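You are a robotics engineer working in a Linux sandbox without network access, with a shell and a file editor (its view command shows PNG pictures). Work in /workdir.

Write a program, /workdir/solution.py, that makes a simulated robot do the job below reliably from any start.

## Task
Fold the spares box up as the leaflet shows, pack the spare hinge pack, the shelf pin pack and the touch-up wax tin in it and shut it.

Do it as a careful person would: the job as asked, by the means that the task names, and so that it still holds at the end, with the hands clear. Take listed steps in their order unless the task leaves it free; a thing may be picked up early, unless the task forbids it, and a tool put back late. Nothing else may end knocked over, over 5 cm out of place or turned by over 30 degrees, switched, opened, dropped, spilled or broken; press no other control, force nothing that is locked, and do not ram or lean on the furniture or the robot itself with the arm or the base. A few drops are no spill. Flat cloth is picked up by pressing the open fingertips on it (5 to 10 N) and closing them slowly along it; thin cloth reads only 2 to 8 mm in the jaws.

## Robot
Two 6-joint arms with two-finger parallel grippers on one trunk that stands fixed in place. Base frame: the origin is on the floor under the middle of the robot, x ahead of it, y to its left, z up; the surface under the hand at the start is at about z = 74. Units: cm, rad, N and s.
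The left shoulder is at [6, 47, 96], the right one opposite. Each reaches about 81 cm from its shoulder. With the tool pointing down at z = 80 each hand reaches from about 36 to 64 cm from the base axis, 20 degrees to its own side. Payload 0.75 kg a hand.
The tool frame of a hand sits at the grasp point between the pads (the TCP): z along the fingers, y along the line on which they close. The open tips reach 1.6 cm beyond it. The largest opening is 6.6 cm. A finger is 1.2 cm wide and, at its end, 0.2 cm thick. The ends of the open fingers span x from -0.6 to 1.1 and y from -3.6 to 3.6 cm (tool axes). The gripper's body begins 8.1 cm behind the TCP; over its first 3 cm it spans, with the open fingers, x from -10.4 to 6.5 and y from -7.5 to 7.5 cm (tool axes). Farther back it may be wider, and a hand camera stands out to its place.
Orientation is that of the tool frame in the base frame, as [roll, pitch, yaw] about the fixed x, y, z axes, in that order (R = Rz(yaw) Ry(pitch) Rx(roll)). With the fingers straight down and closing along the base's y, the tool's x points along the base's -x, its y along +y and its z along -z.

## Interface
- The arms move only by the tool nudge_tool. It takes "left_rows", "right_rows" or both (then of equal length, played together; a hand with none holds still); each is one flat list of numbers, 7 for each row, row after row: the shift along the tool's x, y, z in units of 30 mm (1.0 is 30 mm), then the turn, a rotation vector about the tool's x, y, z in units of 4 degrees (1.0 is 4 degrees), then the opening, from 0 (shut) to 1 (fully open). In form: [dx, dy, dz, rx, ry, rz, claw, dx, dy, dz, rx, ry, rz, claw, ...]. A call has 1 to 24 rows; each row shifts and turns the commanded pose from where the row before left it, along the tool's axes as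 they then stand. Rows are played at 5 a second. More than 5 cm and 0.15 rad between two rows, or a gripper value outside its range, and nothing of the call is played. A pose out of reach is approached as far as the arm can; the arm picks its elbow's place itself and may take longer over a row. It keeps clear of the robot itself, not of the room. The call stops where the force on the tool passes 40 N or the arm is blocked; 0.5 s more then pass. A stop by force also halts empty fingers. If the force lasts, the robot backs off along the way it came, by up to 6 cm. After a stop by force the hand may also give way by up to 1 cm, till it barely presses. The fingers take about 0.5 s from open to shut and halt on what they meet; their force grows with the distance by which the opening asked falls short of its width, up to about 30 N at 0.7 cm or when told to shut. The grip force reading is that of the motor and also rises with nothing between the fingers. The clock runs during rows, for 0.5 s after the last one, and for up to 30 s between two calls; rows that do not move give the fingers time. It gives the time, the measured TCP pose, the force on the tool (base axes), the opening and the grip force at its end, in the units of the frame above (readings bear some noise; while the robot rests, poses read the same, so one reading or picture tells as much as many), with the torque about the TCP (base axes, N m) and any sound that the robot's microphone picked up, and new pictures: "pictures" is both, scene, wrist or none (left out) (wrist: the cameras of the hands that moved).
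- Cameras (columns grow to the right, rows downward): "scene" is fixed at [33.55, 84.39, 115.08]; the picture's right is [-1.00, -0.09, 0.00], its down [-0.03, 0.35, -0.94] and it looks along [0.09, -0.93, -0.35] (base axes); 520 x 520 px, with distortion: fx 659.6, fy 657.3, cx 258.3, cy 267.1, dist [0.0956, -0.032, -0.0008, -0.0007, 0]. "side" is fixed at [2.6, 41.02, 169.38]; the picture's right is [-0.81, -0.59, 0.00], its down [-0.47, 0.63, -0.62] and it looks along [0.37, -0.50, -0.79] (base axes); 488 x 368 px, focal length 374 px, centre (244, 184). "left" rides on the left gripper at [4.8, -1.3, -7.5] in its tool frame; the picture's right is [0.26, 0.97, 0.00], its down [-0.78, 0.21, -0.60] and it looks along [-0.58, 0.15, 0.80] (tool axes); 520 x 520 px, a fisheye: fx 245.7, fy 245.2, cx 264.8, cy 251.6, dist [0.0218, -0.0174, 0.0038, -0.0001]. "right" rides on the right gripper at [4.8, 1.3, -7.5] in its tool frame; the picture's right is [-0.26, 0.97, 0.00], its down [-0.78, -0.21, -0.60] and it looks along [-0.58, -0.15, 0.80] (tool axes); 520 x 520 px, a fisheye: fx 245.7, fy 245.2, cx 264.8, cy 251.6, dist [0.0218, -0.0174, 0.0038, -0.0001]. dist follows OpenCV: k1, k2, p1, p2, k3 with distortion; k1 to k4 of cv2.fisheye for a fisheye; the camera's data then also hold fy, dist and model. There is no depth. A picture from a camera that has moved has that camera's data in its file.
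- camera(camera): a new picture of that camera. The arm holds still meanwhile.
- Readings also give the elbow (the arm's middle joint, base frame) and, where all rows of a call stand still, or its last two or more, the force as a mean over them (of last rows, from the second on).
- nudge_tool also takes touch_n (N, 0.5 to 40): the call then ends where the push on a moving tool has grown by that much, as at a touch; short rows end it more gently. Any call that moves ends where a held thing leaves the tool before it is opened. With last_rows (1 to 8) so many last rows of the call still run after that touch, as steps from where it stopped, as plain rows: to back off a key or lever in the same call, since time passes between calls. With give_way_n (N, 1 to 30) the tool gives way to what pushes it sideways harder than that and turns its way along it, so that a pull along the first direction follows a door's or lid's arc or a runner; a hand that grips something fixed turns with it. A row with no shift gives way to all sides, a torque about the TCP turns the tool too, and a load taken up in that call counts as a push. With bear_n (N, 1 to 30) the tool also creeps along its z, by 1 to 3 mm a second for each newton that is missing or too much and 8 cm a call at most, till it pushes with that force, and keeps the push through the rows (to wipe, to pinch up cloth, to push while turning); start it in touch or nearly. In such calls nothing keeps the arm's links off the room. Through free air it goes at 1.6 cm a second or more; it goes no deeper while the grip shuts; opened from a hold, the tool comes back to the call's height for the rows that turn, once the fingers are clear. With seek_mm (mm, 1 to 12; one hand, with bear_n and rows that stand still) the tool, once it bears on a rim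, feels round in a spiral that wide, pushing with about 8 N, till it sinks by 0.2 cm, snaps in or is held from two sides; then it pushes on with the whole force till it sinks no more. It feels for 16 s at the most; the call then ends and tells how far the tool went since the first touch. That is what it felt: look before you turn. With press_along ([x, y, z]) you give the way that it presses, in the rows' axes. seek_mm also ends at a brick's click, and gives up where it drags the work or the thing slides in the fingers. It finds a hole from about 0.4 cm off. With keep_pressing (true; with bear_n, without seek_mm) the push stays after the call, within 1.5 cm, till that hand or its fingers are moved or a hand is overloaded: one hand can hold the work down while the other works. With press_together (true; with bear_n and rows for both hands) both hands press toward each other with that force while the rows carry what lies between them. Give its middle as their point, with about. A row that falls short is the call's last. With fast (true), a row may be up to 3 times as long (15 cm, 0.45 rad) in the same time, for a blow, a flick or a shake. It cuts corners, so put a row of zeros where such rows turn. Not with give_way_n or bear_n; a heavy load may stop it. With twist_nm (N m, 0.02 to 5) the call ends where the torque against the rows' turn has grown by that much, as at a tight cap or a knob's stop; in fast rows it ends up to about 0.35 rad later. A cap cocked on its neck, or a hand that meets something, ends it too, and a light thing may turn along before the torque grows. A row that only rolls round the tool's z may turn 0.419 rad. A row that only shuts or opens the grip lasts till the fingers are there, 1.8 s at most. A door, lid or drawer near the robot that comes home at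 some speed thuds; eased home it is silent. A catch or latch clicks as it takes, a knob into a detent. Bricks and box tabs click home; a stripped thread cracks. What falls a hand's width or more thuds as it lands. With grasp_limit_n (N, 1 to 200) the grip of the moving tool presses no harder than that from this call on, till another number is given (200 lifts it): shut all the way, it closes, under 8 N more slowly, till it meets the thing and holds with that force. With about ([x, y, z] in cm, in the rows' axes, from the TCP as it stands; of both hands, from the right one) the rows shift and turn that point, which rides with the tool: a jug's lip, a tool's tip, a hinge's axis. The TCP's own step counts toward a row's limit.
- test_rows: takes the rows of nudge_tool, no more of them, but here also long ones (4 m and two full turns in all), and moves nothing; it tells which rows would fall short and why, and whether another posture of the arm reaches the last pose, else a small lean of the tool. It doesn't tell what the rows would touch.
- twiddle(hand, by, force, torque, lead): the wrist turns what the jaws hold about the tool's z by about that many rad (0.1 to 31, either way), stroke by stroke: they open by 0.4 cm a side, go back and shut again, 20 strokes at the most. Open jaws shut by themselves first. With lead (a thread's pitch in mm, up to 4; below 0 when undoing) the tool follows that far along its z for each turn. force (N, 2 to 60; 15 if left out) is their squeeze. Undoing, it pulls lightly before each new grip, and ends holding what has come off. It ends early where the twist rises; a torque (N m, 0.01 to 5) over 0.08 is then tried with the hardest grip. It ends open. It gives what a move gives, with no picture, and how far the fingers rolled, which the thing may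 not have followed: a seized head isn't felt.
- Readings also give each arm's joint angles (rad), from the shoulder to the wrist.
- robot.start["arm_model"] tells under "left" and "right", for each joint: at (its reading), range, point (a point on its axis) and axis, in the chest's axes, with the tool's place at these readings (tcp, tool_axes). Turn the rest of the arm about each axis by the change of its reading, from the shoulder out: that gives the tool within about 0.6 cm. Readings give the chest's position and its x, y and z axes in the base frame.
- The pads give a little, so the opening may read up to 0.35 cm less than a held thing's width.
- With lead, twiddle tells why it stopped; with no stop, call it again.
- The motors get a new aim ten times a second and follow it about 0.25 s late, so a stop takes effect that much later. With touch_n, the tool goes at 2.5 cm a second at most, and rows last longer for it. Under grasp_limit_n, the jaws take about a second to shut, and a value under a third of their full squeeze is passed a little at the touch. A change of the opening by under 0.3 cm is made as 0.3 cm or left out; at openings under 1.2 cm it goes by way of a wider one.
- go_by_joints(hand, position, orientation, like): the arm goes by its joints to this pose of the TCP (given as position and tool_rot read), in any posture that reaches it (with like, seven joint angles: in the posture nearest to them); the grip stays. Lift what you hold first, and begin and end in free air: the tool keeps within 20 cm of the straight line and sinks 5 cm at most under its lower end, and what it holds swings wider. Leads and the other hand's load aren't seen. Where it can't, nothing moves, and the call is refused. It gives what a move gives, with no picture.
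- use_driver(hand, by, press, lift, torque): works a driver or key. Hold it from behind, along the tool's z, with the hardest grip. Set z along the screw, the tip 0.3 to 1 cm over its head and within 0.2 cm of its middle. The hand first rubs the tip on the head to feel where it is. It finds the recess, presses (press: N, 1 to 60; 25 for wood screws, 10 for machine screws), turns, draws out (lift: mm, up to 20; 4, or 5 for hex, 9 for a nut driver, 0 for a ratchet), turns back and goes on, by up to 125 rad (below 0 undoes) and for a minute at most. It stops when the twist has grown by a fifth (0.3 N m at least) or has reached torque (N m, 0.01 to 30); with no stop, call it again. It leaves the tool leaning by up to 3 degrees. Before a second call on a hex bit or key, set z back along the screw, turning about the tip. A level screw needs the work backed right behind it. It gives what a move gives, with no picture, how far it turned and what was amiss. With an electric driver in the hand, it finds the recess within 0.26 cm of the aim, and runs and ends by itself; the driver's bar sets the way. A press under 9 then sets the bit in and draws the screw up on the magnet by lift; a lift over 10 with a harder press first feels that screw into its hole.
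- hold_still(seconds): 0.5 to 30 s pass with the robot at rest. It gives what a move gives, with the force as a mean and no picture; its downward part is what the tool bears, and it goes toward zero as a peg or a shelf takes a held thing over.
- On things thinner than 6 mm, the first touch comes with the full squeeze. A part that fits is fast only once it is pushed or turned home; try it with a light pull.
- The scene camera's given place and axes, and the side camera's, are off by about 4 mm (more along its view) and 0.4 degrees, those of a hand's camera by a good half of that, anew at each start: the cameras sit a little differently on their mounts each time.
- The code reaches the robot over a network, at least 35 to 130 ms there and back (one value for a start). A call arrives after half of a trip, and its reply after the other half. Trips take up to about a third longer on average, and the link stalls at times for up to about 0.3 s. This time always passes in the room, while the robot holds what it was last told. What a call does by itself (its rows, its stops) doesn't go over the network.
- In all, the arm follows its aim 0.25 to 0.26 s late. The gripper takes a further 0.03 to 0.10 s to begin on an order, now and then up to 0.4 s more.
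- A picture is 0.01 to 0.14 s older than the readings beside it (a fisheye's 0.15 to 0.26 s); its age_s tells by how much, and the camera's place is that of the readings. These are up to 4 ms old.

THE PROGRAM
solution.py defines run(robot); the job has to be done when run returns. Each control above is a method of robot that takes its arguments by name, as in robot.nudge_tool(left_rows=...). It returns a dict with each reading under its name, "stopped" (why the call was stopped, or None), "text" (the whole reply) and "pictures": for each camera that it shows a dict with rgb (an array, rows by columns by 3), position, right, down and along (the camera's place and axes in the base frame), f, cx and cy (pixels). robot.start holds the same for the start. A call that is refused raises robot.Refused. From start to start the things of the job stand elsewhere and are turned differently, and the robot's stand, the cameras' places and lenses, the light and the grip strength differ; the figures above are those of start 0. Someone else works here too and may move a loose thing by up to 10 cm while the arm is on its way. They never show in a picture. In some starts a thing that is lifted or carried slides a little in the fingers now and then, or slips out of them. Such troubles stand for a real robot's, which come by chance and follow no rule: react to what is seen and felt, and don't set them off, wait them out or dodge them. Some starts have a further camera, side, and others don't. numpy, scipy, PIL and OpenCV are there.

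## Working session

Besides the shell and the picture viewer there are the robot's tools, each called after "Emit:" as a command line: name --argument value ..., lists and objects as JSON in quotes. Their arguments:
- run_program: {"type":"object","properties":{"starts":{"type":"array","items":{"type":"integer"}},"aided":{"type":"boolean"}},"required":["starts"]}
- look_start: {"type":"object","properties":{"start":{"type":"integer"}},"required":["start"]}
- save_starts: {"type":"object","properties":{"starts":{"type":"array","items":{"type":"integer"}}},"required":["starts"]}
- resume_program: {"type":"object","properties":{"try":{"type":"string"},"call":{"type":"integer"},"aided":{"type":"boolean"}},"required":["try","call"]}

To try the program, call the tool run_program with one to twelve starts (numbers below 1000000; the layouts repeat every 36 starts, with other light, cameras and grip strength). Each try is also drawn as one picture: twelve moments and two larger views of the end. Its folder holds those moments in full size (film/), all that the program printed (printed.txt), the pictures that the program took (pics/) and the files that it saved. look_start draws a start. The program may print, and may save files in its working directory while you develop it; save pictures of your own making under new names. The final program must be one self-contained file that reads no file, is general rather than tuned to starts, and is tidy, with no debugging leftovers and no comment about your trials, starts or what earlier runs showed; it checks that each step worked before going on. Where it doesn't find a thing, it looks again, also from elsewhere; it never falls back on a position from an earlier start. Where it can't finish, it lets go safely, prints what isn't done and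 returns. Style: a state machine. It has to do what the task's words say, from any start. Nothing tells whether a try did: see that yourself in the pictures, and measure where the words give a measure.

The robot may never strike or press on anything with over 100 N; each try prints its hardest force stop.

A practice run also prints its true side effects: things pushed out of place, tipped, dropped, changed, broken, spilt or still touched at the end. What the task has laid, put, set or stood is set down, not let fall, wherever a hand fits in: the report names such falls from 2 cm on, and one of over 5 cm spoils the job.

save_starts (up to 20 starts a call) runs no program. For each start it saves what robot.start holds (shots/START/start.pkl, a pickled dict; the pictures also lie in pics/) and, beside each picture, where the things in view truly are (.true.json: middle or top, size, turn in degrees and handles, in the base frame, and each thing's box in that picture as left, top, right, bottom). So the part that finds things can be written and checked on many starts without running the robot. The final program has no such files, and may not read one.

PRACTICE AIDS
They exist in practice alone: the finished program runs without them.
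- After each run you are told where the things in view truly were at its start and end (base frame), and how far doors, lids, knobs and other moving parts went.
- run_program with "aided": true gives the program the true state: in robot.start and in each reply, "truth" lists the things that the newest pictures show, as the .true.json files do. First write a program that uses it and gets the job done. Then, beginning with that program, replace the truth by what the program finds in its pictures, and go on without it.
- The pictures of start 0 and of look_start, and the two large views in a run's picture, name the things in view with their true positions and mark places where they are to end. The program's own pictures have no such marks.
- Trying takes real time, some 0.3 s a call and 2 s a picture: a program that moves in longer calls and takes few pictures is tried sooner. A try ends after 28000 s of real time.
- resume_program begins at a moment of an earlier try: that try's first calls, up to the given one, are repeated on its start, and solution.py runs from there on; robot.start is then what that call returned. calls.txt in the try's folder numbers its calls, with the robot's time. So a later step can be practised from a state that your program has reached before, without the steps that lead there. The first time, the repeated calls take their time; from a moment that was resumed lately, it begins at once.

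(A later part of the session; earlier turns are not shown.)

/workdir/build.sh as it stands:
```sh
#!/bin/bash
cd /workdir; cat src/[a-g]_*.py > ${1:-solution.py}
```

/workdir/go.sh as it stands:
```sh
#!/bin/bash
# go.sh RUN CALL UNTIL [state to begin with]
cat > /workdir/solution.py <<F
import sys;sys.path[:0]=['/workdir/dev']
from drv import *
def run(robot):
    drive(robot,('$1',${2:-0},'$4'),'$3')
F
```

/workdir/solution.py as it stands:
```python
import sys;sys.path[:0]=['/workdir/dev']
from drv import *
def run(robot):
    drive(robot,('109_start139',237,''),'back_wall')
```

Emit:
resume_program --try "109_start137" --call 908 --aided true

```text
start 137: the program ran to its end; ended at 2213 s after 88 calls; force stops 0; side effects: none; picture: runs/118_start137/film.png
truly, at the start (base frame, cm): spares box middle [37.7, -8.2, 74.1], turned 24.0 degrees; spare hinge pack middle [42.0, -37.6, 75.2], turned -15.0 degrees; spares box inside top [37.6, -8.0, 74.3], turned 24.0 degrees; shelf pin pack middle [36.9, -47.5, 75.1], turned -21.0 degrees; touch-up wax tin middle [57.3, 35.6, 75.2], turned -146.0 degrees; spares box back wall middle [33.0, 2.1, 74.1], turned to -0.0 degrees (shut 90.0, open 0.0); spares box right back ear middle [44.2, 7.1, 74.1], turned to 0.0 degrees (shut 90.0, open 0.0); spares box left front ear middle [31.1, -23.5, 74.1], turned to -0.0 degrees (shut 90.0, open 0.0); spares box inner wall middle [44.8, -23.9, 74.1], turned to -0.0 degrees (shut 90.0, open 0.0); spares box wall top middle [43.6, -21.3, 74.1], turned to -0.0 degrees (shut 90.0, open 0.0); spares box front wall middle [42.3, -18.5, 74.1], turned to -0.0 degrees (shut 90.0, open 0.0); spares box lid middle [28.6, 12.0, 74.1], turned to 0.0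 degrees (shut 90.0, open 0.0); spares box left back ear middle [21.8, -3.0, 74.1], turned to 0.0 degrees (shut 90.0, open 0.0); spares box right side middle [48.9, -3.1, 74.1], turned to 0.0 degrees (shut 90.0, open 0.0); spares box right lid wing middle [38.7, 16.9, 74.1], turned to 0.0 degrees (shut 90.0, open 0.0); spares box left side middle [26.4, -13.3, 74.1], turned to 0.0 degrees (shut 90.0, open 0.0)
truly, at the end (base frame, cm): spares box middle [38.4, -8.7, 74.1], turned -5.0 degrees; spare hinge pack middle [41.9, -8.9, 75.5], turned 85.0 degrees; spares box inside top [38.4, -8.5, 74.3], turned -5.0 degrees; shelf pin pack middle [34.4, -11.8, 75.4], turned 86.0 degrees; touch-up wax tin middle [35.0, -4.5, 75.5], turned 143.0 degrees; spares box wall top middle [37.7, -17.0, 79.5], turned to 83.1 degrees (shut 90.0, open 0.0); spares box front wall middle [37.7, -17.3, 76.8], turned to 89.5 degrees (shut 90.0, open 0.0); spares box inner wall middle [37.7, -16.6, 76.9], turned to 96.1 degrees (shut 90.0, open 0.0); spares box lid flap middle [37.8, -16.2, 76.8], turned to 86.0 degrees (shut 90.0, open 0.0); spares box lid middle [38.5, -8.0, 79.2], turned to 93.8 degrees (shut 90.0, open 0.0); spares box left side middle [28.8, -7.8, 76.8], turned to 89.5 degrees (shut 90.0, open 0.0); spares box left lid wing middle [29.3, -7.5, 77.2], turned to 90.9 degrees (shut 90.0, open 0.0); spares box right lid wing middle [47.6, -9.0, 77.2], turned to 90.9 degrees (shut 90.0, open 0.0); spares box right side middle [48.0, -9.5, 76.8], turned to 89.5 degrees (shut 90.0, open 0.0); spares box left back ear middle [32.4, 0.2, 76.8], turned to 89.5 degrees (shut 90.0, open 0.0)
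truly, parts that move: spares box back wall turns from 90 (shut) to 0 (open) degrees: -0 at the start, -0 to 90.5 on the way, 87.7 at the end; spares box right back ear turns from 90 (shut) to 0 (open) degrees: 0 at the start, 0 to 90 on the way, 89.5 at the end; spares box left front ear turns from 90 (shut) to 0 (open) degrees: -0 at the start, -0 to 89.6 on the way, 89.6 at the end; spares box inner wall turns from 90 (shut) to 0 (open) degrees: -0 at the start, -0 to 96.3 on the way, 96.1 at the end; spares box wall top turns from 90 (shut) to 0 (open) degrees: -0 at the start, -0 to 83.1 on the way, 83.1 at the end; spares box front wall turns from 90 (shut) to 0 (open) degrees: -0 at the start, -0 to 89.6 on the way, 89.5 at the end; spares box lid turns from 90 (shut) to 0 (open) degrees: 0 at the start, 0 to 93.8 on the way, 93.8 at the end; spares box left back ear turns from 90 (shut) to 0 (open) degrees: 0 at the start, 0 to 90 on the way, 89.5 at the end
== recover top=76/83 in=100/96 bw=88/85 lid=60/60 flap=73/65 ns=89/90 nW=92/91 nbe=90/89 fs=90/89 fW=92/91 fbe=90/89 @38.6,-8.1,-4 e0.2,0.5,1
#917   look l 1p q0.60  @38.8,-8.1,-4 e0.4,0.6,1
#921   look l 1p q0.83 lid=43/45 @38.8,-8.1,-4 e0.4,0.6,1
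== lift_lid fw=88/90 top=76/83 in=100/96 bw=51/50 lid=43/45 flap=67/65 ns=89/90 nW=92/91 nfe=90/90 nbe=89/87 fs=91/89? fW=92/91 fbe=88/88? @38.8,-8.1,-4 e0.4,0.6,1
== shut fw=88/90 top=76/83 in=100/96 bw=51/50 lid=43/45 flap=67/65 ns=89/90 nW=92/91 nfe=90/90 nbe=89/87 fs=91/89? fW=92/91 fbe=88/88? @38.8,-8.1,-4 e0.4,0.6,1
#921 press r
#932 bring_lid_over l
#939   look l 1p q0.61  @38.8,-8.1,-4 e0.4,0.5,1
== tuck fw=88/90 top=76/83 in=100/96 bw=52/80 lid=43/55 flap=68/65? ns=89/90? nW=91/91 nfe=90/90 nbe=90/89 fs=91/89? fW=93/91 ffe=90/90 fbe=90/89 @38.8,-8.1,-4 e0.4,0.5,1
#962   look r 3p q0.68 lid=64/63 @38.6,-8.4,-4 e0.2,0.3,1
#976   look r 2p q0.82 lid=81/83 @38.7,-8.1,-4 e0.3,0.6,1
#980   look r 1p q0.69  @38.6,-8.1,-4 e0.2,0.6,1
== check fw=89/90 top=76/83 in=100/96 bw=89/88 lid=3/94 flap=90/86 ns=89/90? nW=91/91? nfe=90/90 nbe=90/90 fs=91/90? fW=93/91 ffe=90/90 fbe=90/90 @38.6,-8.1,-4 e0.2,0.6,1
#994   look r 1p q0.81 lid=92/94 @38.9,-8.1,-4 e0.5,0.6,1
```

```bash
cd /workdir && ./go.sh 109_start139 237 back_wall
```

```text
(no output)
```

Emit:
resume_program --try "109_start139" --call 237 --aided true

```text
start 139: the program ran to its end; ended at 1029 s after 244 calls; force stops 0; side effects: none; picture: runs/119_start139/film.png
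truly, at the start (base frame, cm): spares box middle [40.2, -14.3, 74.1], turned 22.0 degrees; spare hinge pack middle [41.9, -41.9, 75.2], turned 178.0 degrees; spares box inside top [40.2, -14.2, 74.3], turned 22.0 degrees; shelf pin pack middle [28.8, -44.1, 75.1], turned 62.0 degrees; touch-up wax tin middle [45.2, 26.3, 75.2], turned -97.0 degrees; spares box left front ear middle [33.0, -29.3, 74.1], turned to -0.0 degrees (shut 90.0, open 0.0); spares box left side middle [28.8, -18.9, 74.1], turned to 0.0 degrees (shut 90.0, open 0.0); spares box wall top middle [45.5, -27.6, 74.1], turned to -0.0 degrees (shut 90.0, open 0.0); spares box inner wall middle [46.6, -30.4, 74.1], turned to -0.0 degrees (shut 90.0, open 0.0); spares box lid middle [32.1, 6.2, 74.1], turned to 0.0 degrees (shut 90.0, open 0.0); spares box front wall middle [44.4, -24.9, 74.1], turned to -0.0 degrees (shut 90.0, open 0.0); spares box left lid wing middle [21.5, 2.4, 74.1], turned to 0.0 degrees (shut 90.0, open 0.0); spares box back wall middle [36.1, -3.8, 74.1], turned to -0.0 degrees (shut 90.0, open 0.0); spares box left back ear middle [24.7, -8.4, 74.1], turned to 0.0 degrees (shut 90.0, open 0.0); spares box lid flap middle [28.2, 15.8, 74.1], turned to 0.0 degrees (shut 90.0, open 0.0); spares box right lid wing middle [42.4, 10.7, 74.1], turned to 0.0 degrees (shut 90.0, open 0.0)
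truly, at the end (base frame, cm): spares box middle [42.7, -12.3, 74.1], turned 17.0 degrees; spare hinge pack middle [41.9, -41.9, 75.2], turned 178.0 degrees; spares box inside top [42.7, -12.2, 74.3], turned 17.0 degrees; shelf pin pack middle [28.8, -44.1, 75.1], turned 62.0 degrees; touch-up wax tin middle [45.2, 26.3, 75.2], turned -97.0 degrees; spares box left back ear middle [33.8, -6.2, 76.8], turned to 86.8 degrees (shut 90.0, open 0.0); spares box right back ear middle [46.7, -2.1, 76.8], turned to 83.4 degrees (shut 90.0, open 0.0); spares box back wall middle [39.4, -1.5, 74.1], turned to -0.0 degrees (shut 90.0, open 0.0); spares box left side middle [33.5, -15.1, 76.8], turned to 90.0 degrees (shut 90.0, open 0.0); spares box right side middle [52.0, -9.6, 76.8], turned to 89.8 degrees (shut 90.0, open 0.0); spares box wall top middle [45.1, -20.3, 79.5], turned to 80.1 degrees (shut 90.0, open 0.0); spares box inner wall middle [45.0, -20.0, 77.0], turned to 99.0 degrees (shut 90.0, open 0.0); spares box front wall middle [45.2, -20.7, 76.8], turned to 89.6 degrees (shut 90.0, open 0.0); spares box left front ear middle [38.7, -22.3, 76.8], turned to 89.6 degrees (shut 90.0, open 0.0); spares box right front ear middle [51.6, -18.4, 76.8], turned to 89.6 degrees (shut 90.0, open 0.0); spares box lid middle [36.3, 8.8, 74.1], turned to 0.0 degrees (shut 90.0, open 0.0)
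truly, parts that move: spares box left front ear turns from 90 (shut) to 0 (open) degrees: -0 at the start, -47.5 to 150.9 on the way, 89.6 at the end; spares box left side turns from 90 (shut) to 0 (open) degrees: 0 at the start, 0 to 151.5 on the way, 90 at the end; spares box wall top turns from 90 (shut) to 0 (open) degrees: -0 at the start, -0.2 to 106.1 on the way, 80.1 at the end; spares box inner wall turns from 90 (shut) to 0 (open) degrees: -0 at the start, -0 to 109.7 on the way, 99 at the end; spares box lid turns from 90 (shut) to 0 (open) degrees: 0 at the start, -0.1 to 0.2 on the way, 0 at the end; spares box front wall turns from 90 (shut) to 0 (open) degrees: -0 at the start, -0.3 to 90.5 on the way, 89.6 at the end; spares box left lid wing turns from 90 (shut) to 0 (open) degrees: 0 at the start, 0 to 0.1 on the way, 0.1 at the end; spares box back wall turns from 90 (shut) to 0 (open) degrees: -0 at the start, -0.5 to 0.8 on the way, -0 at the end
== crease_inner_wall #237 t=492 ns=90/89 nfe=-25/-25 nbe=-24/-25 fs=88/88 ffe=-14/-14 fbe=-30/-14 @34.5,-10.7,4 e-0.7,0.6,1
#237 prise r inner wall
== ears #254 t=526 in=18/23 ns=90/89 nfe=-25/-25 nbe=-24/-25 fs=88/88 ffe=-14/-14 fbe=-30/-13 @34.6,-10.0,4 e-0.7,0.5,1
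#254 clamp l
#267   look r 1p q0.87 ffe=-14/-13 @34.6,-10.1,4 e-0.7,0.6,1
#267 sweep_ear r
#279   look r 1p q0.71 ffe=86/86 @34.6,-10.1,4 e-0.8,0.6,1
#282 slide r [ 39.8 -10.   16. ]
#295   look r 1p q0.81  @39.6,-10.2,16 e-0.7,0.7,1
#295 clamp l
#309   look r 1p q0.87 nfe=-26/-24 @39.6,-10.7,16 e-0.7,0.6,1
#309 sweep_ear r
#326   look r 2p q0.84 nfe=90/90 @39.7,-10.7,16 e-0.6,0.6,1
#329 clamp r
#343   look l 1p q0.84 fbe=-13/-13 @39.4,-10.6,16 e-0.6,0.7,1
#343 sweep_ear l
#356   look l 1p q0.85 fbe=83/84 @39.5,-10.6,16 e-0.6,0.7,1
#359 slide r [ 42. -12.  16.]
#372   look r 1p q0.77  @41.8,-11.8,17 e-0.7,0.8,1
#372 clamp r
#383   look l 1p q0.88 nbe=-19/-20 @41.9,-11.9,16 e-0.5,0.6,0
#383 sweep_ear l
#403   look l 2p q0.84 nbe=86/87 @41.9,-11.7,16 e-0.6,0.7,0
== front_wall #406 t=876 in=25/22? ns=90/90 nfe=90/90 nbe=86/87 fs=88/88 ffe=86/86 fbe=83/84 @41.9,-11.7,16 e-0.6,0.7,0
#406 press l
#415 lift_front_wall r
#427   look r 1p q0.78 fw=36/36 @42.1,-11.7,17 e-0.5,0.7,1
#427 break_wall_top r
#444   look r 2p q0.88 fw=22/20 in=21/18 @42.1,-11.6,17 e-0.6,0.8,0
#444 roll_wall_over r
#452   look r 1p q0.86  @42.1,-11.6,17 e-0.6,0.8,0
#466 lock_wall r
#481   look r 1p q0.70 fw=90/90 @42.1,-11.6,17 e-0.6,0.7,0
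END fw=90/90 top=80/80 in=100/99 ns=90/90 nfe=90/90 nbe=87/87 fs=88/90 ffe=90/90 fbe=83/83 @42.1,-11.6,17 e-0.6,0.7,0 481 74
END 481 74 gap 180
```

```bash
cd /workdir && ./build.sh cand_120.py && ./go.sh 0 0 none && cat solution.py && cat tools/judge.py
```

```text
import sys;sys.path[:0]=['/workdir/dev']
from drv import *
def run(robot):
    drive(robot,('0',0,''),'none')
"python3 tools/judge.py RUN: faults and end state of dev runs"
import sys,glob,re
for d in sorted(glob.glob('/workdir/runs/'+sys.argv[1]+'*')):
    t=open(d+'/trace.txt').read();print(d[14:],'drags',t.count(' drag '),'slides',t.count(' slide '),'prises',t.count(' prise '),'folds',t.count(' fold_over '),'sweeps',t.count(' sweep_ear '),'locks',t.count(' lock_wall '))
    for l in t.split('\n'):
        if 'FAULT' in l: print('   ',re.sub(r'\(the readings.*?one|; the commanded pose is now the measured one','',l)[:230])
```

Emit:
run_program --starts '[144,145,146,147,148,149,150,151,152,153,154,155]' --aided true

```text
start 144: the program ran to its end; ended at 1876 s after 868 calls; force stops 0; side effects: none; picture: runs/120_start144/film.png
truly, at the start (base frame, cm): spares box middle [44.1, -24.0, 74.1], turned 4.0 degrees; spare hinge pack middle [53.8, -55.8, 75.2], turned -104.0 degrees; spares box inside top [44.1, -23.9, 74.3], turned 4.0 degrees; shelf pin pack middle [34.1, -53.1, 75.1], turned -107.0 degrees; touch-up wax tin middle [52.5, 31.9, 75.2], turned 135.0 degrees; spares box left lid wing middle [31.5, -2.3, 74.1], turned to 0.0 degrees (shut 90.0, open 0.0); spares box left back ear middle [31.1, -13.6, 74.1], turned to 0.0 degrees (shut 90.0, open 0.0); spares box lid middle [42.7, -1.9, 74.1], turned to 0.0 degrees (shut 90.0, open 0.0); spares box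 lid flap middle [42.1, 8.4, 74.1], turned to 0.0 degrees (shut 90.0, open 0.0); spares box back wall middle [43.4, -12.7, 74.1], turned to -0.0 degrees (shut 90.0, open 0.0); spares box left side middle [31.8, -24.8, 74.1], turned to 0.0 degrees (shut 90.0, open 0.0); spares box left front ear middle [32.5, -36.0, 74.1], turned to -0.0 degrees (shut 90.0, open 0.0); spares box inner wall middle [45.2, -41.2, 74.1], turned to -0.0 degrees (shut 90.0, open 0.0); spares box right lid wing middle [53.9, -0.9, 74.1], turned to 0.0 degrees (shut 90.0, open 0.0); spares box wall top middle [45.0, -38.3, 74.1], turned to -0.0 degrees (shut 90.0, open 0.0); spares box front wall middle [44.8, -35.3, 74.1], turned to -0.0 degrees (shut 90.0, open 0.0)
truly, at the end (base frame, cm): spares box middle [39.4, -7.0, 74.1], turned -4.0 degrees; spare hinge pack middle [43.0, -7.2, 75.5], turned -94.0 degrees; spares box inside top [39.4, -6.8, 74.3], turned -4.0 degrees; shelf pin pack middle [35.4, -10.1, 75.4], turned -94.0 degrees; touch-up wax tin middle [35.7, -2.8, 75.5], turned 53.0 degrees; spares box wall top middle [38.7, -15.3, 79.5], turned to 81.8 degrees (shut 90.0, open 0.0); spares box left front ear middle [32.0, -14.8, 76.8], turned to 89.6 degrees (shut 90.0, open 0.0); spares box front wall middle [38.7, -15.6, 76.8], turned to 89.5 degrees (shut 90.0, open 0.0); spares box inner wall middle [38.8, -14.9, 76.9], turned to 97.3 degrees (shut 90.0, open 0.0); spares box lid flap middle [38.8, -14.5, 76.6], turned to 85.2 degrees (shut 90.0, open 0.0); spares box right front ear middle [45.5, -15.8, 76.8], turned to 89.6 degrees (shut 90.0, open 0.0); spares box lid middle [39.4, -6.3, 79.1], turned to 94.6 degrees (shut 90.0, open 0.0); spares box left side middle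 [29.7, -6.3, 76.8], turned to 89.8 degrees (shut 90.0, open 0.0); spares box left lid wing middle [30.3, -5.9, 77.0], turned to 92.3 degrees (shut 90.0, open 0.0); spares box right side middle [49.0, -7.7, 76.8], turned to 89.7 degrees (shut 90.0, open 0.0); spares box right lid wing middle [48.5, -7.2, 77.0], turned to 90.4 degrees (shut 90.0, open 0.0)
truly, parts that move: spares box left lid wing turns from 90 (shut) to 0 (open) degrees: 0 at the start, 0 to 155.5 on the way, 92.3 at the end; spares box left back ear turns from 90 (shut) to 0 (open) degrees: 0 at the start, -63.8 to 146 on the way, 89.5 at the end; spares box lid turns from 90 (shut) to 0 (open) degrees: 0 at the start, -1.5 to 94.6 on the way, 94.6 at the end; spares box lid flap turns from 90 (shut) to 0 (open) degrees: 0 at the start, -11.5 to 125.3 on the way, 85.2 at the end; spares box back wall turns from 90 (shut) to 0 (open) degrees: -0 at the start, -0.3 to 90.5 on the way, 87.8 at the end; spares box left side turns from 90 (shut) to 0 (open) degrees: 0 at the start, 0 to 156.4 on the way, 89.8 at the end; spares box left front ear turns from 90 (shut) to 0 (open) degrees: -0 at the start, -63.9 to 141.4 on the way, 89.6 at the end; spares box inner wall turns from 90 (shut) to 0 (open) degrees: -0 at the start, -0 to 109.1 on the way, 97.3 at the end
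END 868 125 gap -2

start 145: the program ran to its end; ended at 2390 s after 1089 calls; force stops 1, the hardest at 40 N; side effects: none; picture: runs/120_start145/film.png
truly, at the start (base frame, cm): spares box middle [33.0, 1.0, 74.1], turned 14.0 degrees; spare hinge pack middle [36.8, -39.1, 75.2], turned -2.0 degrees; spares box inside top [33.0, 1.2, 74.3], turned 14.0 degrees; shelf pin pack middle [39.2, -27.0, 75.1], turned 11.0 degrees; touch-up wax tin middle [54.0, 29.0, 75.2], turned 139.0 degrees; spares box back wall middle [30.3, 12.0, 74.1], turned to -0.0 degrees (shut 90.0, open 0.0); spares box right back ear middle [42.3, 14.8, 74.1], turned to 0.0 degrees (shut 90.0, open 0.0); spares box right side middle [45.0, 3.9, 74.1], turned to 0.0 degrees (shut 90.0, open 0.0); spares box left back ear middle [18.4, 9.0, 74.1], turned to 0.0 degrees (shut 90.0, open 0.0); spares box left side middle [21.1, -1.9, 74.1], turned to 0.0 degrees (shut 90.0, open 0.0); spares box lid middle [27.8, 22.5, 74.1], turned to 0.0 degrees (shut 90.0, open 0.0); spares box front wall middle [35.7, -10.0, 74.1], turned to -0.0 degrees (shut 90.0, open 0.0); spares box inner wall middle [37.1, -15.8, 74.1], turned to -0.0 degrees (shut 90.0, open 0.0); spares box right lid wing middle [38.6, 25.5, 74.1], turned to 0.0 degrees (shut 90.0, open 0.0); spares box right front ear middle [47.6, -7.0, 74.1], turned to -0.0 degrees (shut 90.0, open 0.0); spares box wall top middle [36.4, -12.9, 74.1], turned to -0.0 degrees (shut 90.0, open 0.0)
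truly, at the end (base frame, cm): spares box middle [38.7, -4.0, 74.1], turned 0.0 degrees; spare hinge pack middle [42.2, -3.8, 75.5], turned 91.0 degrees; spares box inside top [38.7, -3.9, 74.3], turned 0.0 degrees; shelf pin pack middle [35.2, -7.3, 75.4], turned 91.0 degrees; touch-up wax tin middle [35.1, 0.1, 75.5], turned 45.0 degrees; spares box wall top middle [38.7, -12.4, 79.5], turned to 86.3 degrees (shut 90.0, open 0.0); spares box left front ear middle [32.0, -12.4, 76.8], turned to 89.6 degrees (shut 90.0, open 0.0); spares box front wall middle [38.7, -12.7, 76.8], turned to 89.5 degrees (shut 90.0, open 0.0); spares box inner wall middle [38.7, -12.0, 76.9], turned to 92.9 degrees (shut 90.0, open 0.0); spares box lid flap middle [38.7, -11.6, 76.9], turned to 86.2 degrees (shut 90.0, open 0.0); spares box right front ear middle [45.4, -12.4, 76.8], turned to 89.6 degrees (shut 90.0, open 0.0); spares box left side middle [29.0, -4.1, 76.8], turned to 89.5 degrees (shut 90.0, open 0.0); spares box left back ear middle [31.9, 4.3, 76.8], turned to 89.5 degrees (shut 90.0, open 0.0); spares box left lid wing middle [29.5, -3.6, 77.2], turned to 92.1 degrees (shut 90.0, open 0.0); spares box lid middle [38.7, -3.3, 79.3], turned to 93.6 degrees (shut 90.0, open 0.0); spares box back wall middle [38.6, 4.7, 76.8], turned to 87.7 degrees (shut 90.0, open 0.0)
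truly, parts that move: spares box back wall turns from 90 (shut) to 0 (open) degrees: -0 at the start, -0.3 to 90.5 on the way, 87.7 at the end; spares box right back ear turns from 90 (shut) to 0 (open) degrees: 0 at the start, -47.3 to 146 on the way, 89.5 at the end; spares box right side turns from 90 (shut) to 0 (open) degrees: 0 at the start, 0 to 151.7 on the way, 89.9 at the end; spares box left back ear turns from 90 (shut) to 0 (open) degrees: 0 at the start, -53.3 to 142.4 on the way, 89.5 at the end; spares box left side turns from 90 (shut) to 0 (open) degrees: 0 at the start, 0 to 153.2 on the way, 89.5 at the end; spares box lid turns from 90 (shut) to 0 (open) degrees: 0 at the start, -1.5 to 93.6 on the way, 93.6 at the end; spares box front wall turns from 90 (shut) to 0 (open) degrees: -0 at the start, -1.1 to 90.4 on the way, 89.5 at the end; spares box inner wall turns from 90 (shut) to 0 (open) degrees: -0 at the start, -1.2 to 104.8 on the way, 92.9 at the end
crease_inner_wall: no free way for the left hand to [ 38. -16.  83.]
back_wall: stopped in row 13 (left hand): the force on the tool passed its limit at 40 N (the readings are from after the stop); the commanded pose is now the measured one
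END 1089 162 gap 1

start 146: the program ran to its end; ended at 2197 s after 1027 calls; force stops 1, the hardest at 40 N; side effects: none; picture: runs/120_start146/film.png
truly, at the start (base frame, cm): spares box middle [32.0, -4.3, 74.1], turned -6.0 degrees; spare hinge pack middle [53.2, -35.4, 75.2], turned 42.0 degrees; spares box inside top [32.0, -4.2, 74.3], turned -6.0 degrees; shelf pin pack middle [33.8, -33.3, 75.1], turned 161.0 degrees; touch-up wax tin middle [40.3, 37.0, 75.2], turned -53.0 degrees; spares box back wall middle [33.2, 6.9, 74.1], turned to -0.0 degrees (shut 90.0, open 0.0); spares box lid middle [34.3, 17.7, 74.1], turned to 0.0 degrees (shut 90.0, open 0.0); spares box inner wall middle [30.1, -21.5, 74.1], turned to -0.0 degrees (shut 90.0, open 0.0); spares box wall top middle [30.4, -18.6, 74.1], turned to -0.0 degrees (shut 90.0, open 0.0); spares box right front ear middle [43.0, -16.8, 74.1], turned to -0.0 degrees (shut 90.0, open 0.0); spares box right back ear middle [45.4, 5.5, 74.1], turned to 0.0 degrees (shut 90.0, open 0.0); spares box left back ear middle [20.9, 8.2, 74.1], turned to 0.0 degrees (shut 90.0, open 0.0); spares box front wall middle [30.7, -15.6, 74.1], turned to -0.0 degrees (shut 90.0, open 0.0); spares box right lid wing middle [45.5, 16.8, 74.1], turned to 0.0 degrees (shut 90.0, open 0.0); spares box left lid wing middle [23.1, 19.2, 74.1], turned to 0.0 degrees (shut 90.0, open 0.0); spares box right side middle [44.2, -5.6, 74.1], turned to 0.0 degrees (shut 90.0, open 0.0)
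truly, at the end (base frame, cm): spares box middle [37.9, -4.6, 74.1], turned -1.0 degrees; spare hinge pack middle [41.6, -4.4, 75.5], turned 89.0 degrees; spares box inside top [37.9, -4.4, 74.3], turned -1.0 degrees; shelf pin pack middle [33.9, -7.7, 75.4], turned -90.0 degrees; touch-up wax tin middle [34.3, -1.0, 75.5], turned -118.0 degrees; spares box wall top middle [37.8, -13.0, 79.5], turned to 84.1 degrees (shut 90.0, open 0.0); spares box left front ear middle [31.1, -12.9, 76.8], turned to 89.6 degrees (shut 90.0, open 0.0); spares box front wall middle [37.8, -13.3, 76.8], turned to 89.5 degrees (shut 90.0, open 0.0); spares box inner wall middle [37.8, -12.6, 76.9], turned to 95.1 degrees (shut 90.0, open 0.0); spares box lid flap middle [37.8, -12.1, 76.8], turned to 85.9 degrees (shut 90.0, open 0.0); spares box right front ear middle [44.5, -13.1, 76.8], turned to 89.6 degrees (shut 90.0, open 0.0); spares box left side middle [28.3, -4.5, 76.8], turned to 89.6 degrees (shut 90.0, open 0.0); spares box left back ear middle [31.3, 3.8, 76.8], turned to 89.5 degrees (shut 90.0, open 0.0); spares box left lid wing middle [28.8, -4.1, 77.1], turned to 91.9 degrees (shut 90.0, open 0.0); spares box lid middle [37.9, -3.9, 79.2], turned to 93.9 degrees (shut 90.0, open 0.0); spares box back wall middle [38.1, 4.1, 76.8], turned to 87.7 degrees (shut 90.0, open 0.0)
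truly, parts that move: spares box back wall turns from 90 (shut) to 0 (open) degrees: -0 at the start, -0.2 to 90.5 on the way, 87.7 at the end; spares box lid turns from 90 (shut) to 0 (open) degrees: 0 at the start, -1.6 to 93.9 on the way, 93.9 at the end; spares box inner wall turns from 90 (shut) to 0 (open) degrees: -0 at the start, -0 to 109.3 on the way, 95.1 at the end; spares box wall top turns from 90 (shut) to 0 (open) degrees: -0 at the start, -0 to 105.2 on the way, 84.1 at the end; spares box right front ear turns from 90 (shut) to 0 (open) degrees: -0 at the start, -32.1 to 144.5 on the way, 89.6 at the end; spares box right back ear turns from 90 (shut) to 0 (open) degrees: 0 at the start, -32.1 to 148.4 on the way, 89.5 at the end; spares box left back ear turns from 90 (shut) to 0 (open) degrees: 0 at the start, -54.8 to 143.6 on the way, 89.5 at the end; spares box front wall turns from 90 (shut) to 0 (open) degrees: -0 at the start, -1.3 to 90 on the way, 89.5 at the end
lid_flaps: the far wing won't come off the table
lid_flaps: stopped in row 13 (left hand): the force on the tool passed its limit at 40 N (the readings are from after the stop); the commanded pose is now the measured one
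END 1027 157 gap 0

start 147: the program ran to its end; ended at 2052 s after 965 calls; force stops 0; side effects: none; picture: runs/120_start147/film.png
truly, at the start (base frame, cm): spares box middle [50.4, -1.0, 74.1], turned 5.0 degrees; spare hinge pack middle [38.2, -29.8, 75.2], turned -70.0 degrees; spares box inside top [50.4, -0.8, 74.3], turned 5.0 degrees; shelf pin pack middle [32.3, -16.8, 75.1], turned 3.0 degrees; touch-up wax tin middle [31.9, 44.7, 75.2], turned -160.0 degrees; spares box left front ear middle [39.2, -13.3, 74.1], turned to -0.0 degrees (shut 90.0, open 0.0); spares box left lid wing middle [37.3, 20.4, 74.1], turned to 0.0 degrees (shut 90.0, open 0.0); spares box left back ear middle [37.2, 9.1, 74.1], turned to 0.0 degrees (shut 90.0, open 0.0); spares box lid middle [48.5, 21.0, 74.1], turned to 0.0 degrees (shut 90.0, open 0.0); spares box inner wall middle [51.9, -18.2, 74.1], turned to -0.0 degrees (shut 90.0, open 0.0); spares box wall top middle [51.7, -15.3, 74.1], turned to -0.0 degrees (shut 90.0, open 0.0); spares box front wall middle [51.4, -12.3, 74.1], turned to -0.0 degrees (shut 90.0, open 0.0); spares box back wall middle [49.5, 10.3, 74.1], turned to -0.0 degrees (shut 90.0, open 0.0); spares box left side middle [38.2, -2.1, 74.1], turned to 0.0 degrees (shut 90.0, open 0.0); spares box lid flap middle [47.6, 31.3, 74.1], turned to 0.0 degrees (shut 90.0, open 0.0); spares box right lid wing middle [59.7, 22.4, 74.1], turned to 0.0 degrees (shut 90.0, open 0.0)
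truly, at the end (base frame, cm): spares box middle [38.4, -4.0, 74.1], turned 0.0 degrees; spare hinge pack middle [41.9, -3.9, 75.5], turned 90.0 degrees; spares box inside top [38.4, -3.8, 74.3], turned 0.0 degrees; shelf pin pack middle [34.3, -7.6, 75.4], turned 90.0 degrees; touch-up wax tin middle [34.4, -0.4, 75.5], turned 117.0 degrees; spares box wall top middle [38.4, -12.4, 79.5], turned to 81.6 degrees (shut 90.0, open 0.0); spares box left front ear middle [31.6, -12.3, 76.8], turned to 89.6 degrees (shut 90.0, open 0.0); spares box front wall middle [38.4, -12.7, 76.8], turned to 89.5 degrees (shut 90.0, open 0.0); spares box inner wall middle [38.4, -12.0, 76.9], turned to 97.5 degrees (shut 90.0, open 0.0); spares box lid flap middle [38.4, -11.6, 76.9], turned to 87.8 degrees (shut 90.0, open 0.0); spares box right front ear middle [45.1, -12.3, 76.8], turned to 89.6 degrees (shut 90.0, open 0.0); spares box left back ear middle [31.6, 4.3, 76.8], turned to 89.6 degrees (shut 90.0, open 0.0); spares box left side middle [28.7, -4.0, 76.8], turned to 89.5 degrees (shut 90.0, open 0.0); spares box left lid wing middle [29.3, -3.7, 77.2], turned to 93.3 degrees (shut 90.0, open 0.0); spares box lid middle [38.4, -3.4, 79.3], turned to 92.2 degrees (shut 90.0, open 0.0); spares box back wall middle [38.4, 4.7, 76.8], turned to 89.1 degrees (shut 90.0, open 0.0)
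truly, parts that move: spares box left front ear turns from 90 (shut) to 0 (open) degrees: -0 at the start, -51.3 to 144.5 on the way, 89.6 at the end; spares box left lid wing turns from 90 (shut) to 0 (open) degrees: 0 at the start, 0 to 156.3 on the way, 93.3 at the end; spares box left back ear turns from 90 (shut) to 0 (open) degrees: 0 at the start, -51.3 to 143.1 on the way, 89.6 at the end; spares box lid turns from 90 (shut) to 0 (open) degrees: 0 at the start, -1.6 to 92.2 on the way, 92.2 at the end; spares box inner wall turns from 90 (shut) to 0 (open) degrees: -0 at the start, -0 to 109.9 on the way, 97.5 at the end; spares box wall top turns from 90 (shut) to 0 (open) degrees: -0 at the start, -0.1 to 105.6 on the way, 81.6 at the end; spares box front wall turns from 90 (shut) to 0 (open) degrees: -0 at the start, -0.4 to 90.5 on the way, 89.5 at the end; spares box back wall turns from 90 (shut) to 0 (open) degrees: -0 at the start, -0.2 to 90.5 on the way, 89.1 at the end
END 965 144 gap -2

start 148: the program ran to its end; ended at 2045 s after 934 calls; force stops 1, the hardest at 40 N; side effects: none; picture: runs/120_start148/film.png
truly, at the start (base frame, cm): spares box middle [34.7, -12.6, 74.1], turned 13.0 degrees; spare hinge pack middle [55.5, -26.3, 75.2], turned -150.0 degrees; spares box inside top [34.7, -12.4, 74.3], turned 13.0 degrees; shelf pin pack middle [36.3, -41.3, 75.1], turned 8.0 degrees; touch-up wax tin middle [41.0, 42.0, 75.2], turned 34.0 degrees; spares box inner wall middle [38.6, -29.4, 74.1], turned to -0.0 degrees (shut 90.0, open 0.0); spares box lid middle [29.8, 9.0, 74.1], turned to 0.0 degrees (shut 90.0, open 0.0); spares box back wall middle [32.2, -1.5, 74.1], turned to -0.0 degrees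 (shut 90.0, open 0.0); spares box wall top middle [37.9, -26.5, 74.1], turned to -0.0 degrees (shut 90.0, open 0.0); spares box left lid wing middle [18.8, 6.8, 74.1], turned to 0.0 degrees (shut 90.0, open 0.0); spares box front wall middle [37.2, -23.6, 74.1], turned to -0.0 degrees (shut 90.0, open 0.0); spares box left back ear middle [20.2, -4.3, 74.1], turned to 0.0 degrees (shut 90.0, open 0.0); spares box right front ear middle [49.2, -20.8, 74.1], turned to -0.0 degrees (shut 90.0, open 0.0); spares box right lid wing middle [40.7, 11.8, 74.1], turned to 0.0 degrees (shut 90.0, open 0.0); spares box lid flap middle [27.5, 19.1, 74.1], turned to 0.0 degrees (shut 90.0, open 0.0); spares box right back ear middle [44.2, 1.1, 74.1], turned to 0.0 degrees (shut 90.0, open 0.0)
truly, at the end (base frame, cm): spares box middle [37.3, -7.5, 74.1], turned -7.0 degrees; spare hinge pack middle [41.0, -7.5, 75.5], turned -97.0 degrees; spares box inside top [37.3, -7.3, 74.3], turned -7.0 degrees; shelf pin pack middle [33.4, -10.2, 75.4], turned 83.0 degrees; touch-up wax tin middle [33.8, -3.6, 75.5], turned -38.0 degrees; spares box wall top middle [36.3, -15.8, 79.5], turned to 81.1 degrees (shut 90.0, open 0.0); spares box front wall middle [36.3, -16.1, 76.8], turned to 89.5 degrees (shut 90.0, open 0.0); spares box left front ear middle [29.7, -15.0, 76.8], turned to 89.6 degrees (shut 90.0, open 0.0); spares box inner wall middle [36.4, -15.4, 76.9], turned to 98.0 degrees (shut 90.0, open 0.0); spares box lid flap middle [36.4, -15.0, 76.7], turned to 85.6 degrees (shut 90.0, open 0.0); spares box right front ear middle [43.0, -16.6, 76.8], turned to 89.6 degrees (shut 90.0, open 0.0); spares box lid middle [37.4, -6.8, 79.2], turned to 94.2 degrees (shut 90.0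, open 0.0); spares box left side middle [27.7, -6.4, 76.8], turned to 89.6 degrees (shut 90.0, open 0.0); spares box left lid wing middle [28.3, -6.0, 77.1], turned to 93.1 degrees (shut 90.0, open 0.0); spares box right side middle [46.9, -8.6, 76.8], turned to 89.6 degrees (shut 90.0, open 0.0); spares box right lid wing middle [46.4, -8.1, 77.1], turned to 92.6 degrees (shut 90.0, open 0.0)
truly, parts that move: spares box inner wall turns from 90 (shut) to 0 (open) degrees: -0 at the start, -0 to 109.4 on the way, 98 at the end; spares box lid turns from 90 (shut) to 0 (open) degrees: 0 at the start, -2 to 94.2 on the way, 94.2 at the end; spares box back wall turns from 90 (shut) to 0 (open) degrees: -0 at the start, -0.1 to 90.5 on the way, 87.7 at the end; spares box wall top turns from 90 (shut) to 0 (open) degrees: -0 at the start, -0 to 104.6 on the way, 81.1 at the end; spares box left lid wing turns from 90 (shut) to 0 (open) degrees: 0 at the start, 0 to 156.1 on the way, 93.1 at the end; spares box front wall turns from 90 (shut) to 0 (open) degrees: -0 at the start, -0.5 to 90.5 on the way, 89.5 at the end; spares box left back ear turns from 90 (shut) to 0 (open) degrees: 0 at the start, -48.6 to 143.5 on the way, 89.5 at the end; spares box right front ear turns from 90 (shut) to 0 (open) degrees: -0 at the start, -19.5 to 142.6 on the way, 89.6 at the end
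crease_inner_wall: stopped in row 13 (right hand): the force on the tool passed its limit at 40 N (the readings are from after the stop); the commanded pose is now the measured one
END 934 139 gap -1

start 149: the program ran to its end; ended at 1933 s after 884 calls; force stops 0; side effects: none; picture: runs/120_start149/film.png
truly, at the start (base frame, cm): spares box middle [47.3, -6.1, 74.1], turned 7.0 degrees; spare hinge pack middle [57.7, -39.7, 75.2], turned 174.0 degrees; spares box inside top [47.2, -5.9, 74.3], turned 7.0 degrees; shelf pin pack middle [34.4, -34.7, 75.1], turned 51.0 degrees; touch-up wax tin middle [41.1, 36.7, 75.2], turned -119.0 degrees; spares box left front ear middle [36.4, -18.8, 74.1], turned to -0.0 degrees (shut 90.0, open 0.0); spares box left back ear middle [33.7, 3.6, 74.1], turned to 0.0 degrees (shut 90.0, open 0.0); spares box wall top middle [49.0, -20.3, 74.1], turned to -0.0 degrees (shut 90.0, open 0.0); spares box inner wall middle [49.3, -23.2, 74.1], turned to -0.0 degrees (shut 90.0, open 0.0); spares box front wall middle [48.6, -17.4, 74.1], turned to -0.0 degrees (shut 90.0, open 0.0); spares box left lid wing middle [33.4, 14.8, 74.1], turned to 0.0 degrees (shut 90.0, open 0.0); spares box left side middle [35.0, -7.6, 74.1], turned to 0.0 degrees (shut 90.0, open 0.0); spares box back wall middle [45.9, 5.1, 74.1], turned to -0.0 degrees (shut 90.0, open 0.0); spares box lid middle [44.6, 15.9, 74.1], turned to 0.0 degrees (shut 90.0, open 0.0); spares box right front ear middle [60.8, -15.8, 74.1], turned to -0.0 degrees (shut 90.0, open 0.0); spares box lid flap middle [43.4, 26.1, 74.1], turned to 0.0 degrees (shut 90.0, open 0.0)
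truly, at the end (base frame, cm): spares box middle [39.2, -7.5, 74.1], turned -5.0 degrees; spare hinge pack middle [42.7, -7.6, 75.5], turned -95.0 degrees; spares box inside top [39.3, -7.3, 74.3], turned -5.0 degrees; shelf pin pack middle [35.3, -10.5, 75.4], turned 85.0 degrees; touch-up wax tin middle [35.8, -3.5, 75.5], turned 154.0 degrees; spares box wall top middle [38.5, -15.8, 79.5], turned to 82.1 degrees (shut 90.0, open 0.0); spares box left front ear middle [31.8, -15.2, 76.8], turned to 89.6 degrees (shut 90.0, open 0.0); spares box front wall middle [38.5, -16.1, 76.8], turned to 89.5 degrees (shut 90.0, open 0.0); spares box inner wall middle [38.6, -15.4, 76.9], turned to 97.0 degrees (shut 90.0, open 0.0); spares box lid flap middle [38.6, -15.0, 76.6], turned to 85.2 degrees (shut 90.0, open 0.0); spares box right front ear middle [45.2, -16.4, 76.8], turned to 89.6 degrees (shut 90.0, open 0.0); spares box lid middle [39.3, -6.8, 79.1], turned to 94.6 degrees (shut 90.0, open 0.0); spares box left side middle [29.6, -6.7, 76.8], turned to 89.7 degrees (shut 90.0, open 0.0); spares box left lid wing middle [30.3, -6.3, 77.0], turned to 94.1 degrees (shut 90.0, open 0.0); spares box right side middle [48.9, -8.3, 76.8], turned to 89.7 degrees (shut 90.0, open 0.0); spares box right lid wing middle [48.4, -7.8, 77.0], turned to 91.8 degrees (shut 90.0, open 0.0)
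truly, parts that move: spares box left front ear turns from 90 (shut) to 0 (open) degrees: -0 at the start, -47.1 to 143.4 on the way, 89.6 at the end; spares box left back ear turns from 90 (shut) to 0 (open) degrees: 0 at the start, -47.1 to 143.6 on the way, 89.5 at the end; spares box wall top turns from 90 (shut) to 0 (open) degrees: -0 at the start, -0.1 to 106.6 on the way, 82.1 at the end; spares box inner wall turns from 90 (shut) to 0 (open) degrees: -0 at the start, -0 to 109.4 on the way, 97 at the end; spares box front wall turns from 90 (shut) to 0 (open) degrees: -0 at the start, -0.2 to 90.5 on the way, 89.5 at the end; spares box left lid wing turns from 90 (shut) to 0 (open) degrees: 0 at the start, 0 to 158.6 on the way, 94.1 at the end; spares box left side turns from 90 (shut) to 0 (open) degrees: 0 at the start, 0 to 151.4 on the way, 89.7 at the end; spares box back wall turns from 90 (shut) to 0 (open) degrees: -0 at the start, -0.3 to 90.5 on the way, 87.8 at the end
END 884 129 gap -2

start 150: the program ran to its end; ended at 1956 s after 904 calls; force stops 1, the hardest at 48 N; side effects: none; picture: runs/120_start150/film.png
truly, at the start (base frame, cm): spares box middle [40.1, -3.1, 74.1], turned 17.0 degrees; spare hinge pack middle [52.4, -29.7, 75.2], turned 24.0 degrees; spares box inside top [40.1, -2.9, 74.3], turned 17.0 degrees; shelf pin pack middle [44.9, -39.8, 75.1], turned -51.0 degrees; touch-up wax tin middle [44.0, 44.4, 75.2], turned -38.0 degrees; spares box back wall middle [36.9, 7.8, 74.1], turned to -0.0 degrees (shut 90.0, open 0.0); spares box left back ear middle [25.2, 4.2, 74.1], turned to 0.0 degrees (shut 90.0, open 0.0); spares box left front ear middle [31.6, -17.4, 74.1], turned to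 -0.0 degrees (shut 90.0, open 0.0); spares box lid middle [33.8, 18.1, 74.1], turned to 0.0 degrees (shut 90.0, open 0.0); spares box left side middle [28.3, -6.6, 74.1], turned to 0.0 degrees (shut 90.0, open 0.0); spares box left lid wing middle [23.0, 15.3, 74.1], turned to 0.0 degrees (shut 90.0, open 0.0); spares box right back ear middle [48.7, 11.2, 74.1], turned to 0.0 degrees (shut 90.0, open 0.0); spares box front wall middle [43.4, -13.9, 74.1], turned to -0.0 degrees (shut 90.0, open 0.0); spares box wall top middle [44.2, -16.8, 74.1], turned to -0.0 degrees (shut 90.0, open 0.0); spares box right side middle [52.0, 0.4, 74.1], turned to 0.0 degrees (shut 90.0, open 0.0); spares box inner wall middle [45.1, -19.6, 74.1], turned to -0.0 degrees (shut 90.0, open 0.0)
truly, at the end (base frame, cm): spares box middle [38.8, -7.1, 74.1], turned -5.0 degrees; spare hinge pack middle [42.3, -7.4, 75.5], turned 85.0 degrees; spares box inside top [38.8, -7.0, 74.3], turned -5.0 degrees; shelf pin pack middle [34.7, -10.4, 75.4], turned 85.0 degrees; touch-up wax tin middle [35.4, -3.1, 75.5], turned -108.0 degrees; spares box wall top middle [38.1, -15.5, 79.5], turned to 82.4 degrees (shut 90.0, open 0.0); spares box left front ear middle [31.4, -14.9, 76.8], turned to 89.6 degrees (shut 90.0, open 0.0); spares box front wall middle [38.1, -15.8, 76.8], turned to 89.5 degrees (shut 90.0, open 0.0); spares box inner wall middle [38.1, -15.1, 76.9], turned to 96.8 degrees (shut 90.0, open 0.0); spares box lid flap middle [38.2, -14.6, 76.8], turned to 86.1 degrees (shut 90.0, open 0.0); spares box lid middle [38.8, -6.4, 79.3], turned to 93.7 degrees (shut 90.0, open 0.0); spares box left side middle [29.1, -6.4, 76.8], turned to 89.8 degrees (shut 90.0, open 0.0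); spares box left lid wing middle [29.7, -6.0, 77.2], turned to 92.5 degrees (shut 90.0, open 0.0); spares box right lid wing middle [48.0, -7.5, 77.2], turned to 90.1 degrees (shut 90.0, open 0.0); spares box right side middle [48.4, -7.9, 76.8], turned to 89.8 degrees (shut 90.0, open 0.0); spares box left back ear middle [32.7, 1.7, 76.8], turned to 89.5 degrees (shut 90.0, open 0.0)
truly, parts that move: spares box back wall turns from 90 (shut) to 0 (open) degrees: -0 at the start, -0.1 to 90.5 on the way, 87.7 at the end; spares box left back ear turns from 90 (shut) to 0 (open) degrees: 0 at the start, -62 to 144.6 on the way, 89.5 at the end; spares box left front ear turns from 90 (shut) to 0 (open) degrees: -0 at the start, -62 to 141.1 on the way, 89.6 at the end; spares box lid turns from 90 (shut) to 0 (open) degrees: 0 at the start, -1.5 to 93.7 on the way, 93.7 at the end; spares box left side turns from 90 (shut) to 0 (open) degrees: 0 at the start, 0 to 155.8 on the way, 89.8 at the end; spares box left lid wing turns from 90 (shut) to 0 (open) degrees: 0 at the start, 0 to 155.8 on the way, 92.5 at the end; spares box right back ear turns from 90 (shut) to 0 (open) degrees: 0 at the start, -61.6 to 145.7 on the way, 89.5 at the end; spares box front wall turns from 90 (shut) to 0 (open) degrees: -0 at the start, -0.3 to 90.5 on the way, 89.5 at the end
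front_wall: stopped in row 2 (right hand): the force on the tool passed its limit at 48 N (the readings are from after the stop); the commanded pose is now the measured one
END 904 130 gap -1

start 151: the program ran to its end; ended at 1876 s after 843 calls; force stops 0; side effects: none; picture: runs/120_start151/film.png
truly, at the start (base frame, cm): spares box middle [34.6, -13.9, 74.1], turned -22.0 degrees; spare hinge pack middle [56.7, -31.4, 75.2], turned 109.0 degrees; spares box inside top [34.7, -13.7, 74.3], turned -22.0 degrees; shelf pin pack middle [42.3, -39.5, 75.1], turned 160.0 degrees; touch-up wax tin middle [48.3, 37.5, 75.2], turned 95.0 degrees; spares box right front ear middle [41.9, -28.9, 74.1], turned to -0.0 degrees (shut 90.0, open 0.0); spares box wall top middle [29.3, -27.2, 74.1], turned to -0.0 degrees (shut 90.0, open 0.0); spares box inner wall middle [28.2, -29.9, 74.1], turned to -0.0 degrees (shut 90.0, open 0.0); spares box front wall middle [30.4, -24.4, 74.1], turned to -0.0 degrees (shut 90.0, open 0.0); spares box right side middle [46.1, -18.4, 74.1], turned to 0.0 degrees (shut 90.0, open 0.0); spares box left lid wing middle [32.5, 11.2, 74.1], turned to 0.0 degrees (shut 90.0, open 0.0); spares box left back ear middle [27.4, 1.1, 74.1], turned to 0.0 degrees (shut 90.0, open 0.0); spares box lid middle [42.8, 6.7, 74.1], turned to 0.0 degrees (shut 90.0, open 0.0); spares box back wall middle [38.8, -3.4, 74.1], turned to -0.0 degrees (shut 90.0, open 0.0); spares box left front ear middle [19.0, -19.8, 74.1], turned to -0.0 degrees (shut 90.0, open 0.0); spares box lid flap middle [46.6, 16.3, 74.1], turned to 0.0 degrees (shut 90.0, open 0.0)
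truly, at the end (base frame, cm): spares box middle [36.7, -8.3, 74.1], turned -13.0 degrees; spare hinge pack middle [40.3, -9.2, 75.5], turned -103.0 degrees; spares box inside top [36.8, -8.1, 74.3], turned -13.0 degrees; shelf pin pack middle [32.3, -10.3, 75.4], turned -103.0 degrees; touch-up wax tin middle [34.0, -3.6, 75.5], turned 97.0 degrees; spares box wall top middle [34.8, -16.4, 79.5], turned to 80.0 degrees (shut 90.0, open 0.0); spares box front wall middle [34.7, -16.7, 76.8], turned to 89.6 degrees (shut 90.0, open 0.0); spares box inner wall middle [34.9, -16.0, 77.0], turned to 99.2 degrees (shut 90.0, open 0.0); spares box left front ear middle [28.3, -14.8, 76.8], turned to 89.6 degrees (shut 90.0, open 0.0); spares box lid flap middle [35.0, -15.6, 76.7], turned to 85.8 degrees (shut 90.0, open 0.0); spares box right front ear middle [41.4, -18.0, 76.8], turned to 89.6 degrees (shut 90.0, open 0.0); spares box lid middle [36.9, -7.6, 79.2], turned to 94.0 degrees (shut 90.0, open 0.0); spares box left side middle [27.3, -6.0, 76.8], turned to 89.6 degrees (shut 90.0, open 0.0); spares box left lid wing middle [28.0, -5.8, 77.1], turned to 92.0 degrees (shut 90.0, open 0.0); spares box right side middle [46.1, -10.5, 76.8], turned to 89.6 degrees (shut 90.0, open 0.0); spares box right lid wing middle [45.7, -10.0, 77.1], turned to 91.4 degrees (shut 90.0, open 0.0)
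truly, parts that move: spares box right front ear turns from 90 (shut) to 0 (open) degrees: -0 at the start, -54.8 to 146 on the way, 89.6 at the end; spares box wall top turns from 90 (shut) to 0 (open) degrees: -0 at the start, -0 to 104.6 on the way, 80 at the end; spares box inner wall turns from 90 (shut) to 0 (open) degrees: -0 at the start, -0 to 110.6 on the way, 99.2 at the end; spares box front wall turns from 90 (shut) to 0 (open) degrees: -0 at the start, -0.8 to 90.5 on the way, 89.6 at the end; spares box right side turns from 90 (shut) to 0 (open) degrees: 0 at the start, 0 to 153.7 on the way, 89.6 at the end; spares box left lid wing turns from 90 (shut) to 0 (open) degrees: 0 at the start, 0 to 154.9 on the way, 92 at the end; spares box left back ear turns from 90 (shut) to 0 (open) degrees: 0 at the start, -58.4 to 144 on the way, 89.5 at the end; spares box lid turns from 90 (shut) to 0 (open) degrees: 0 at the start, -2 to 94 on the way, 94 at the end
END 843 125 gap 0

start 152: the program ran to its end; ended at 2022 s after 941 calls; force stops 0; side effects: none; picture: runs/120_start152/film.png
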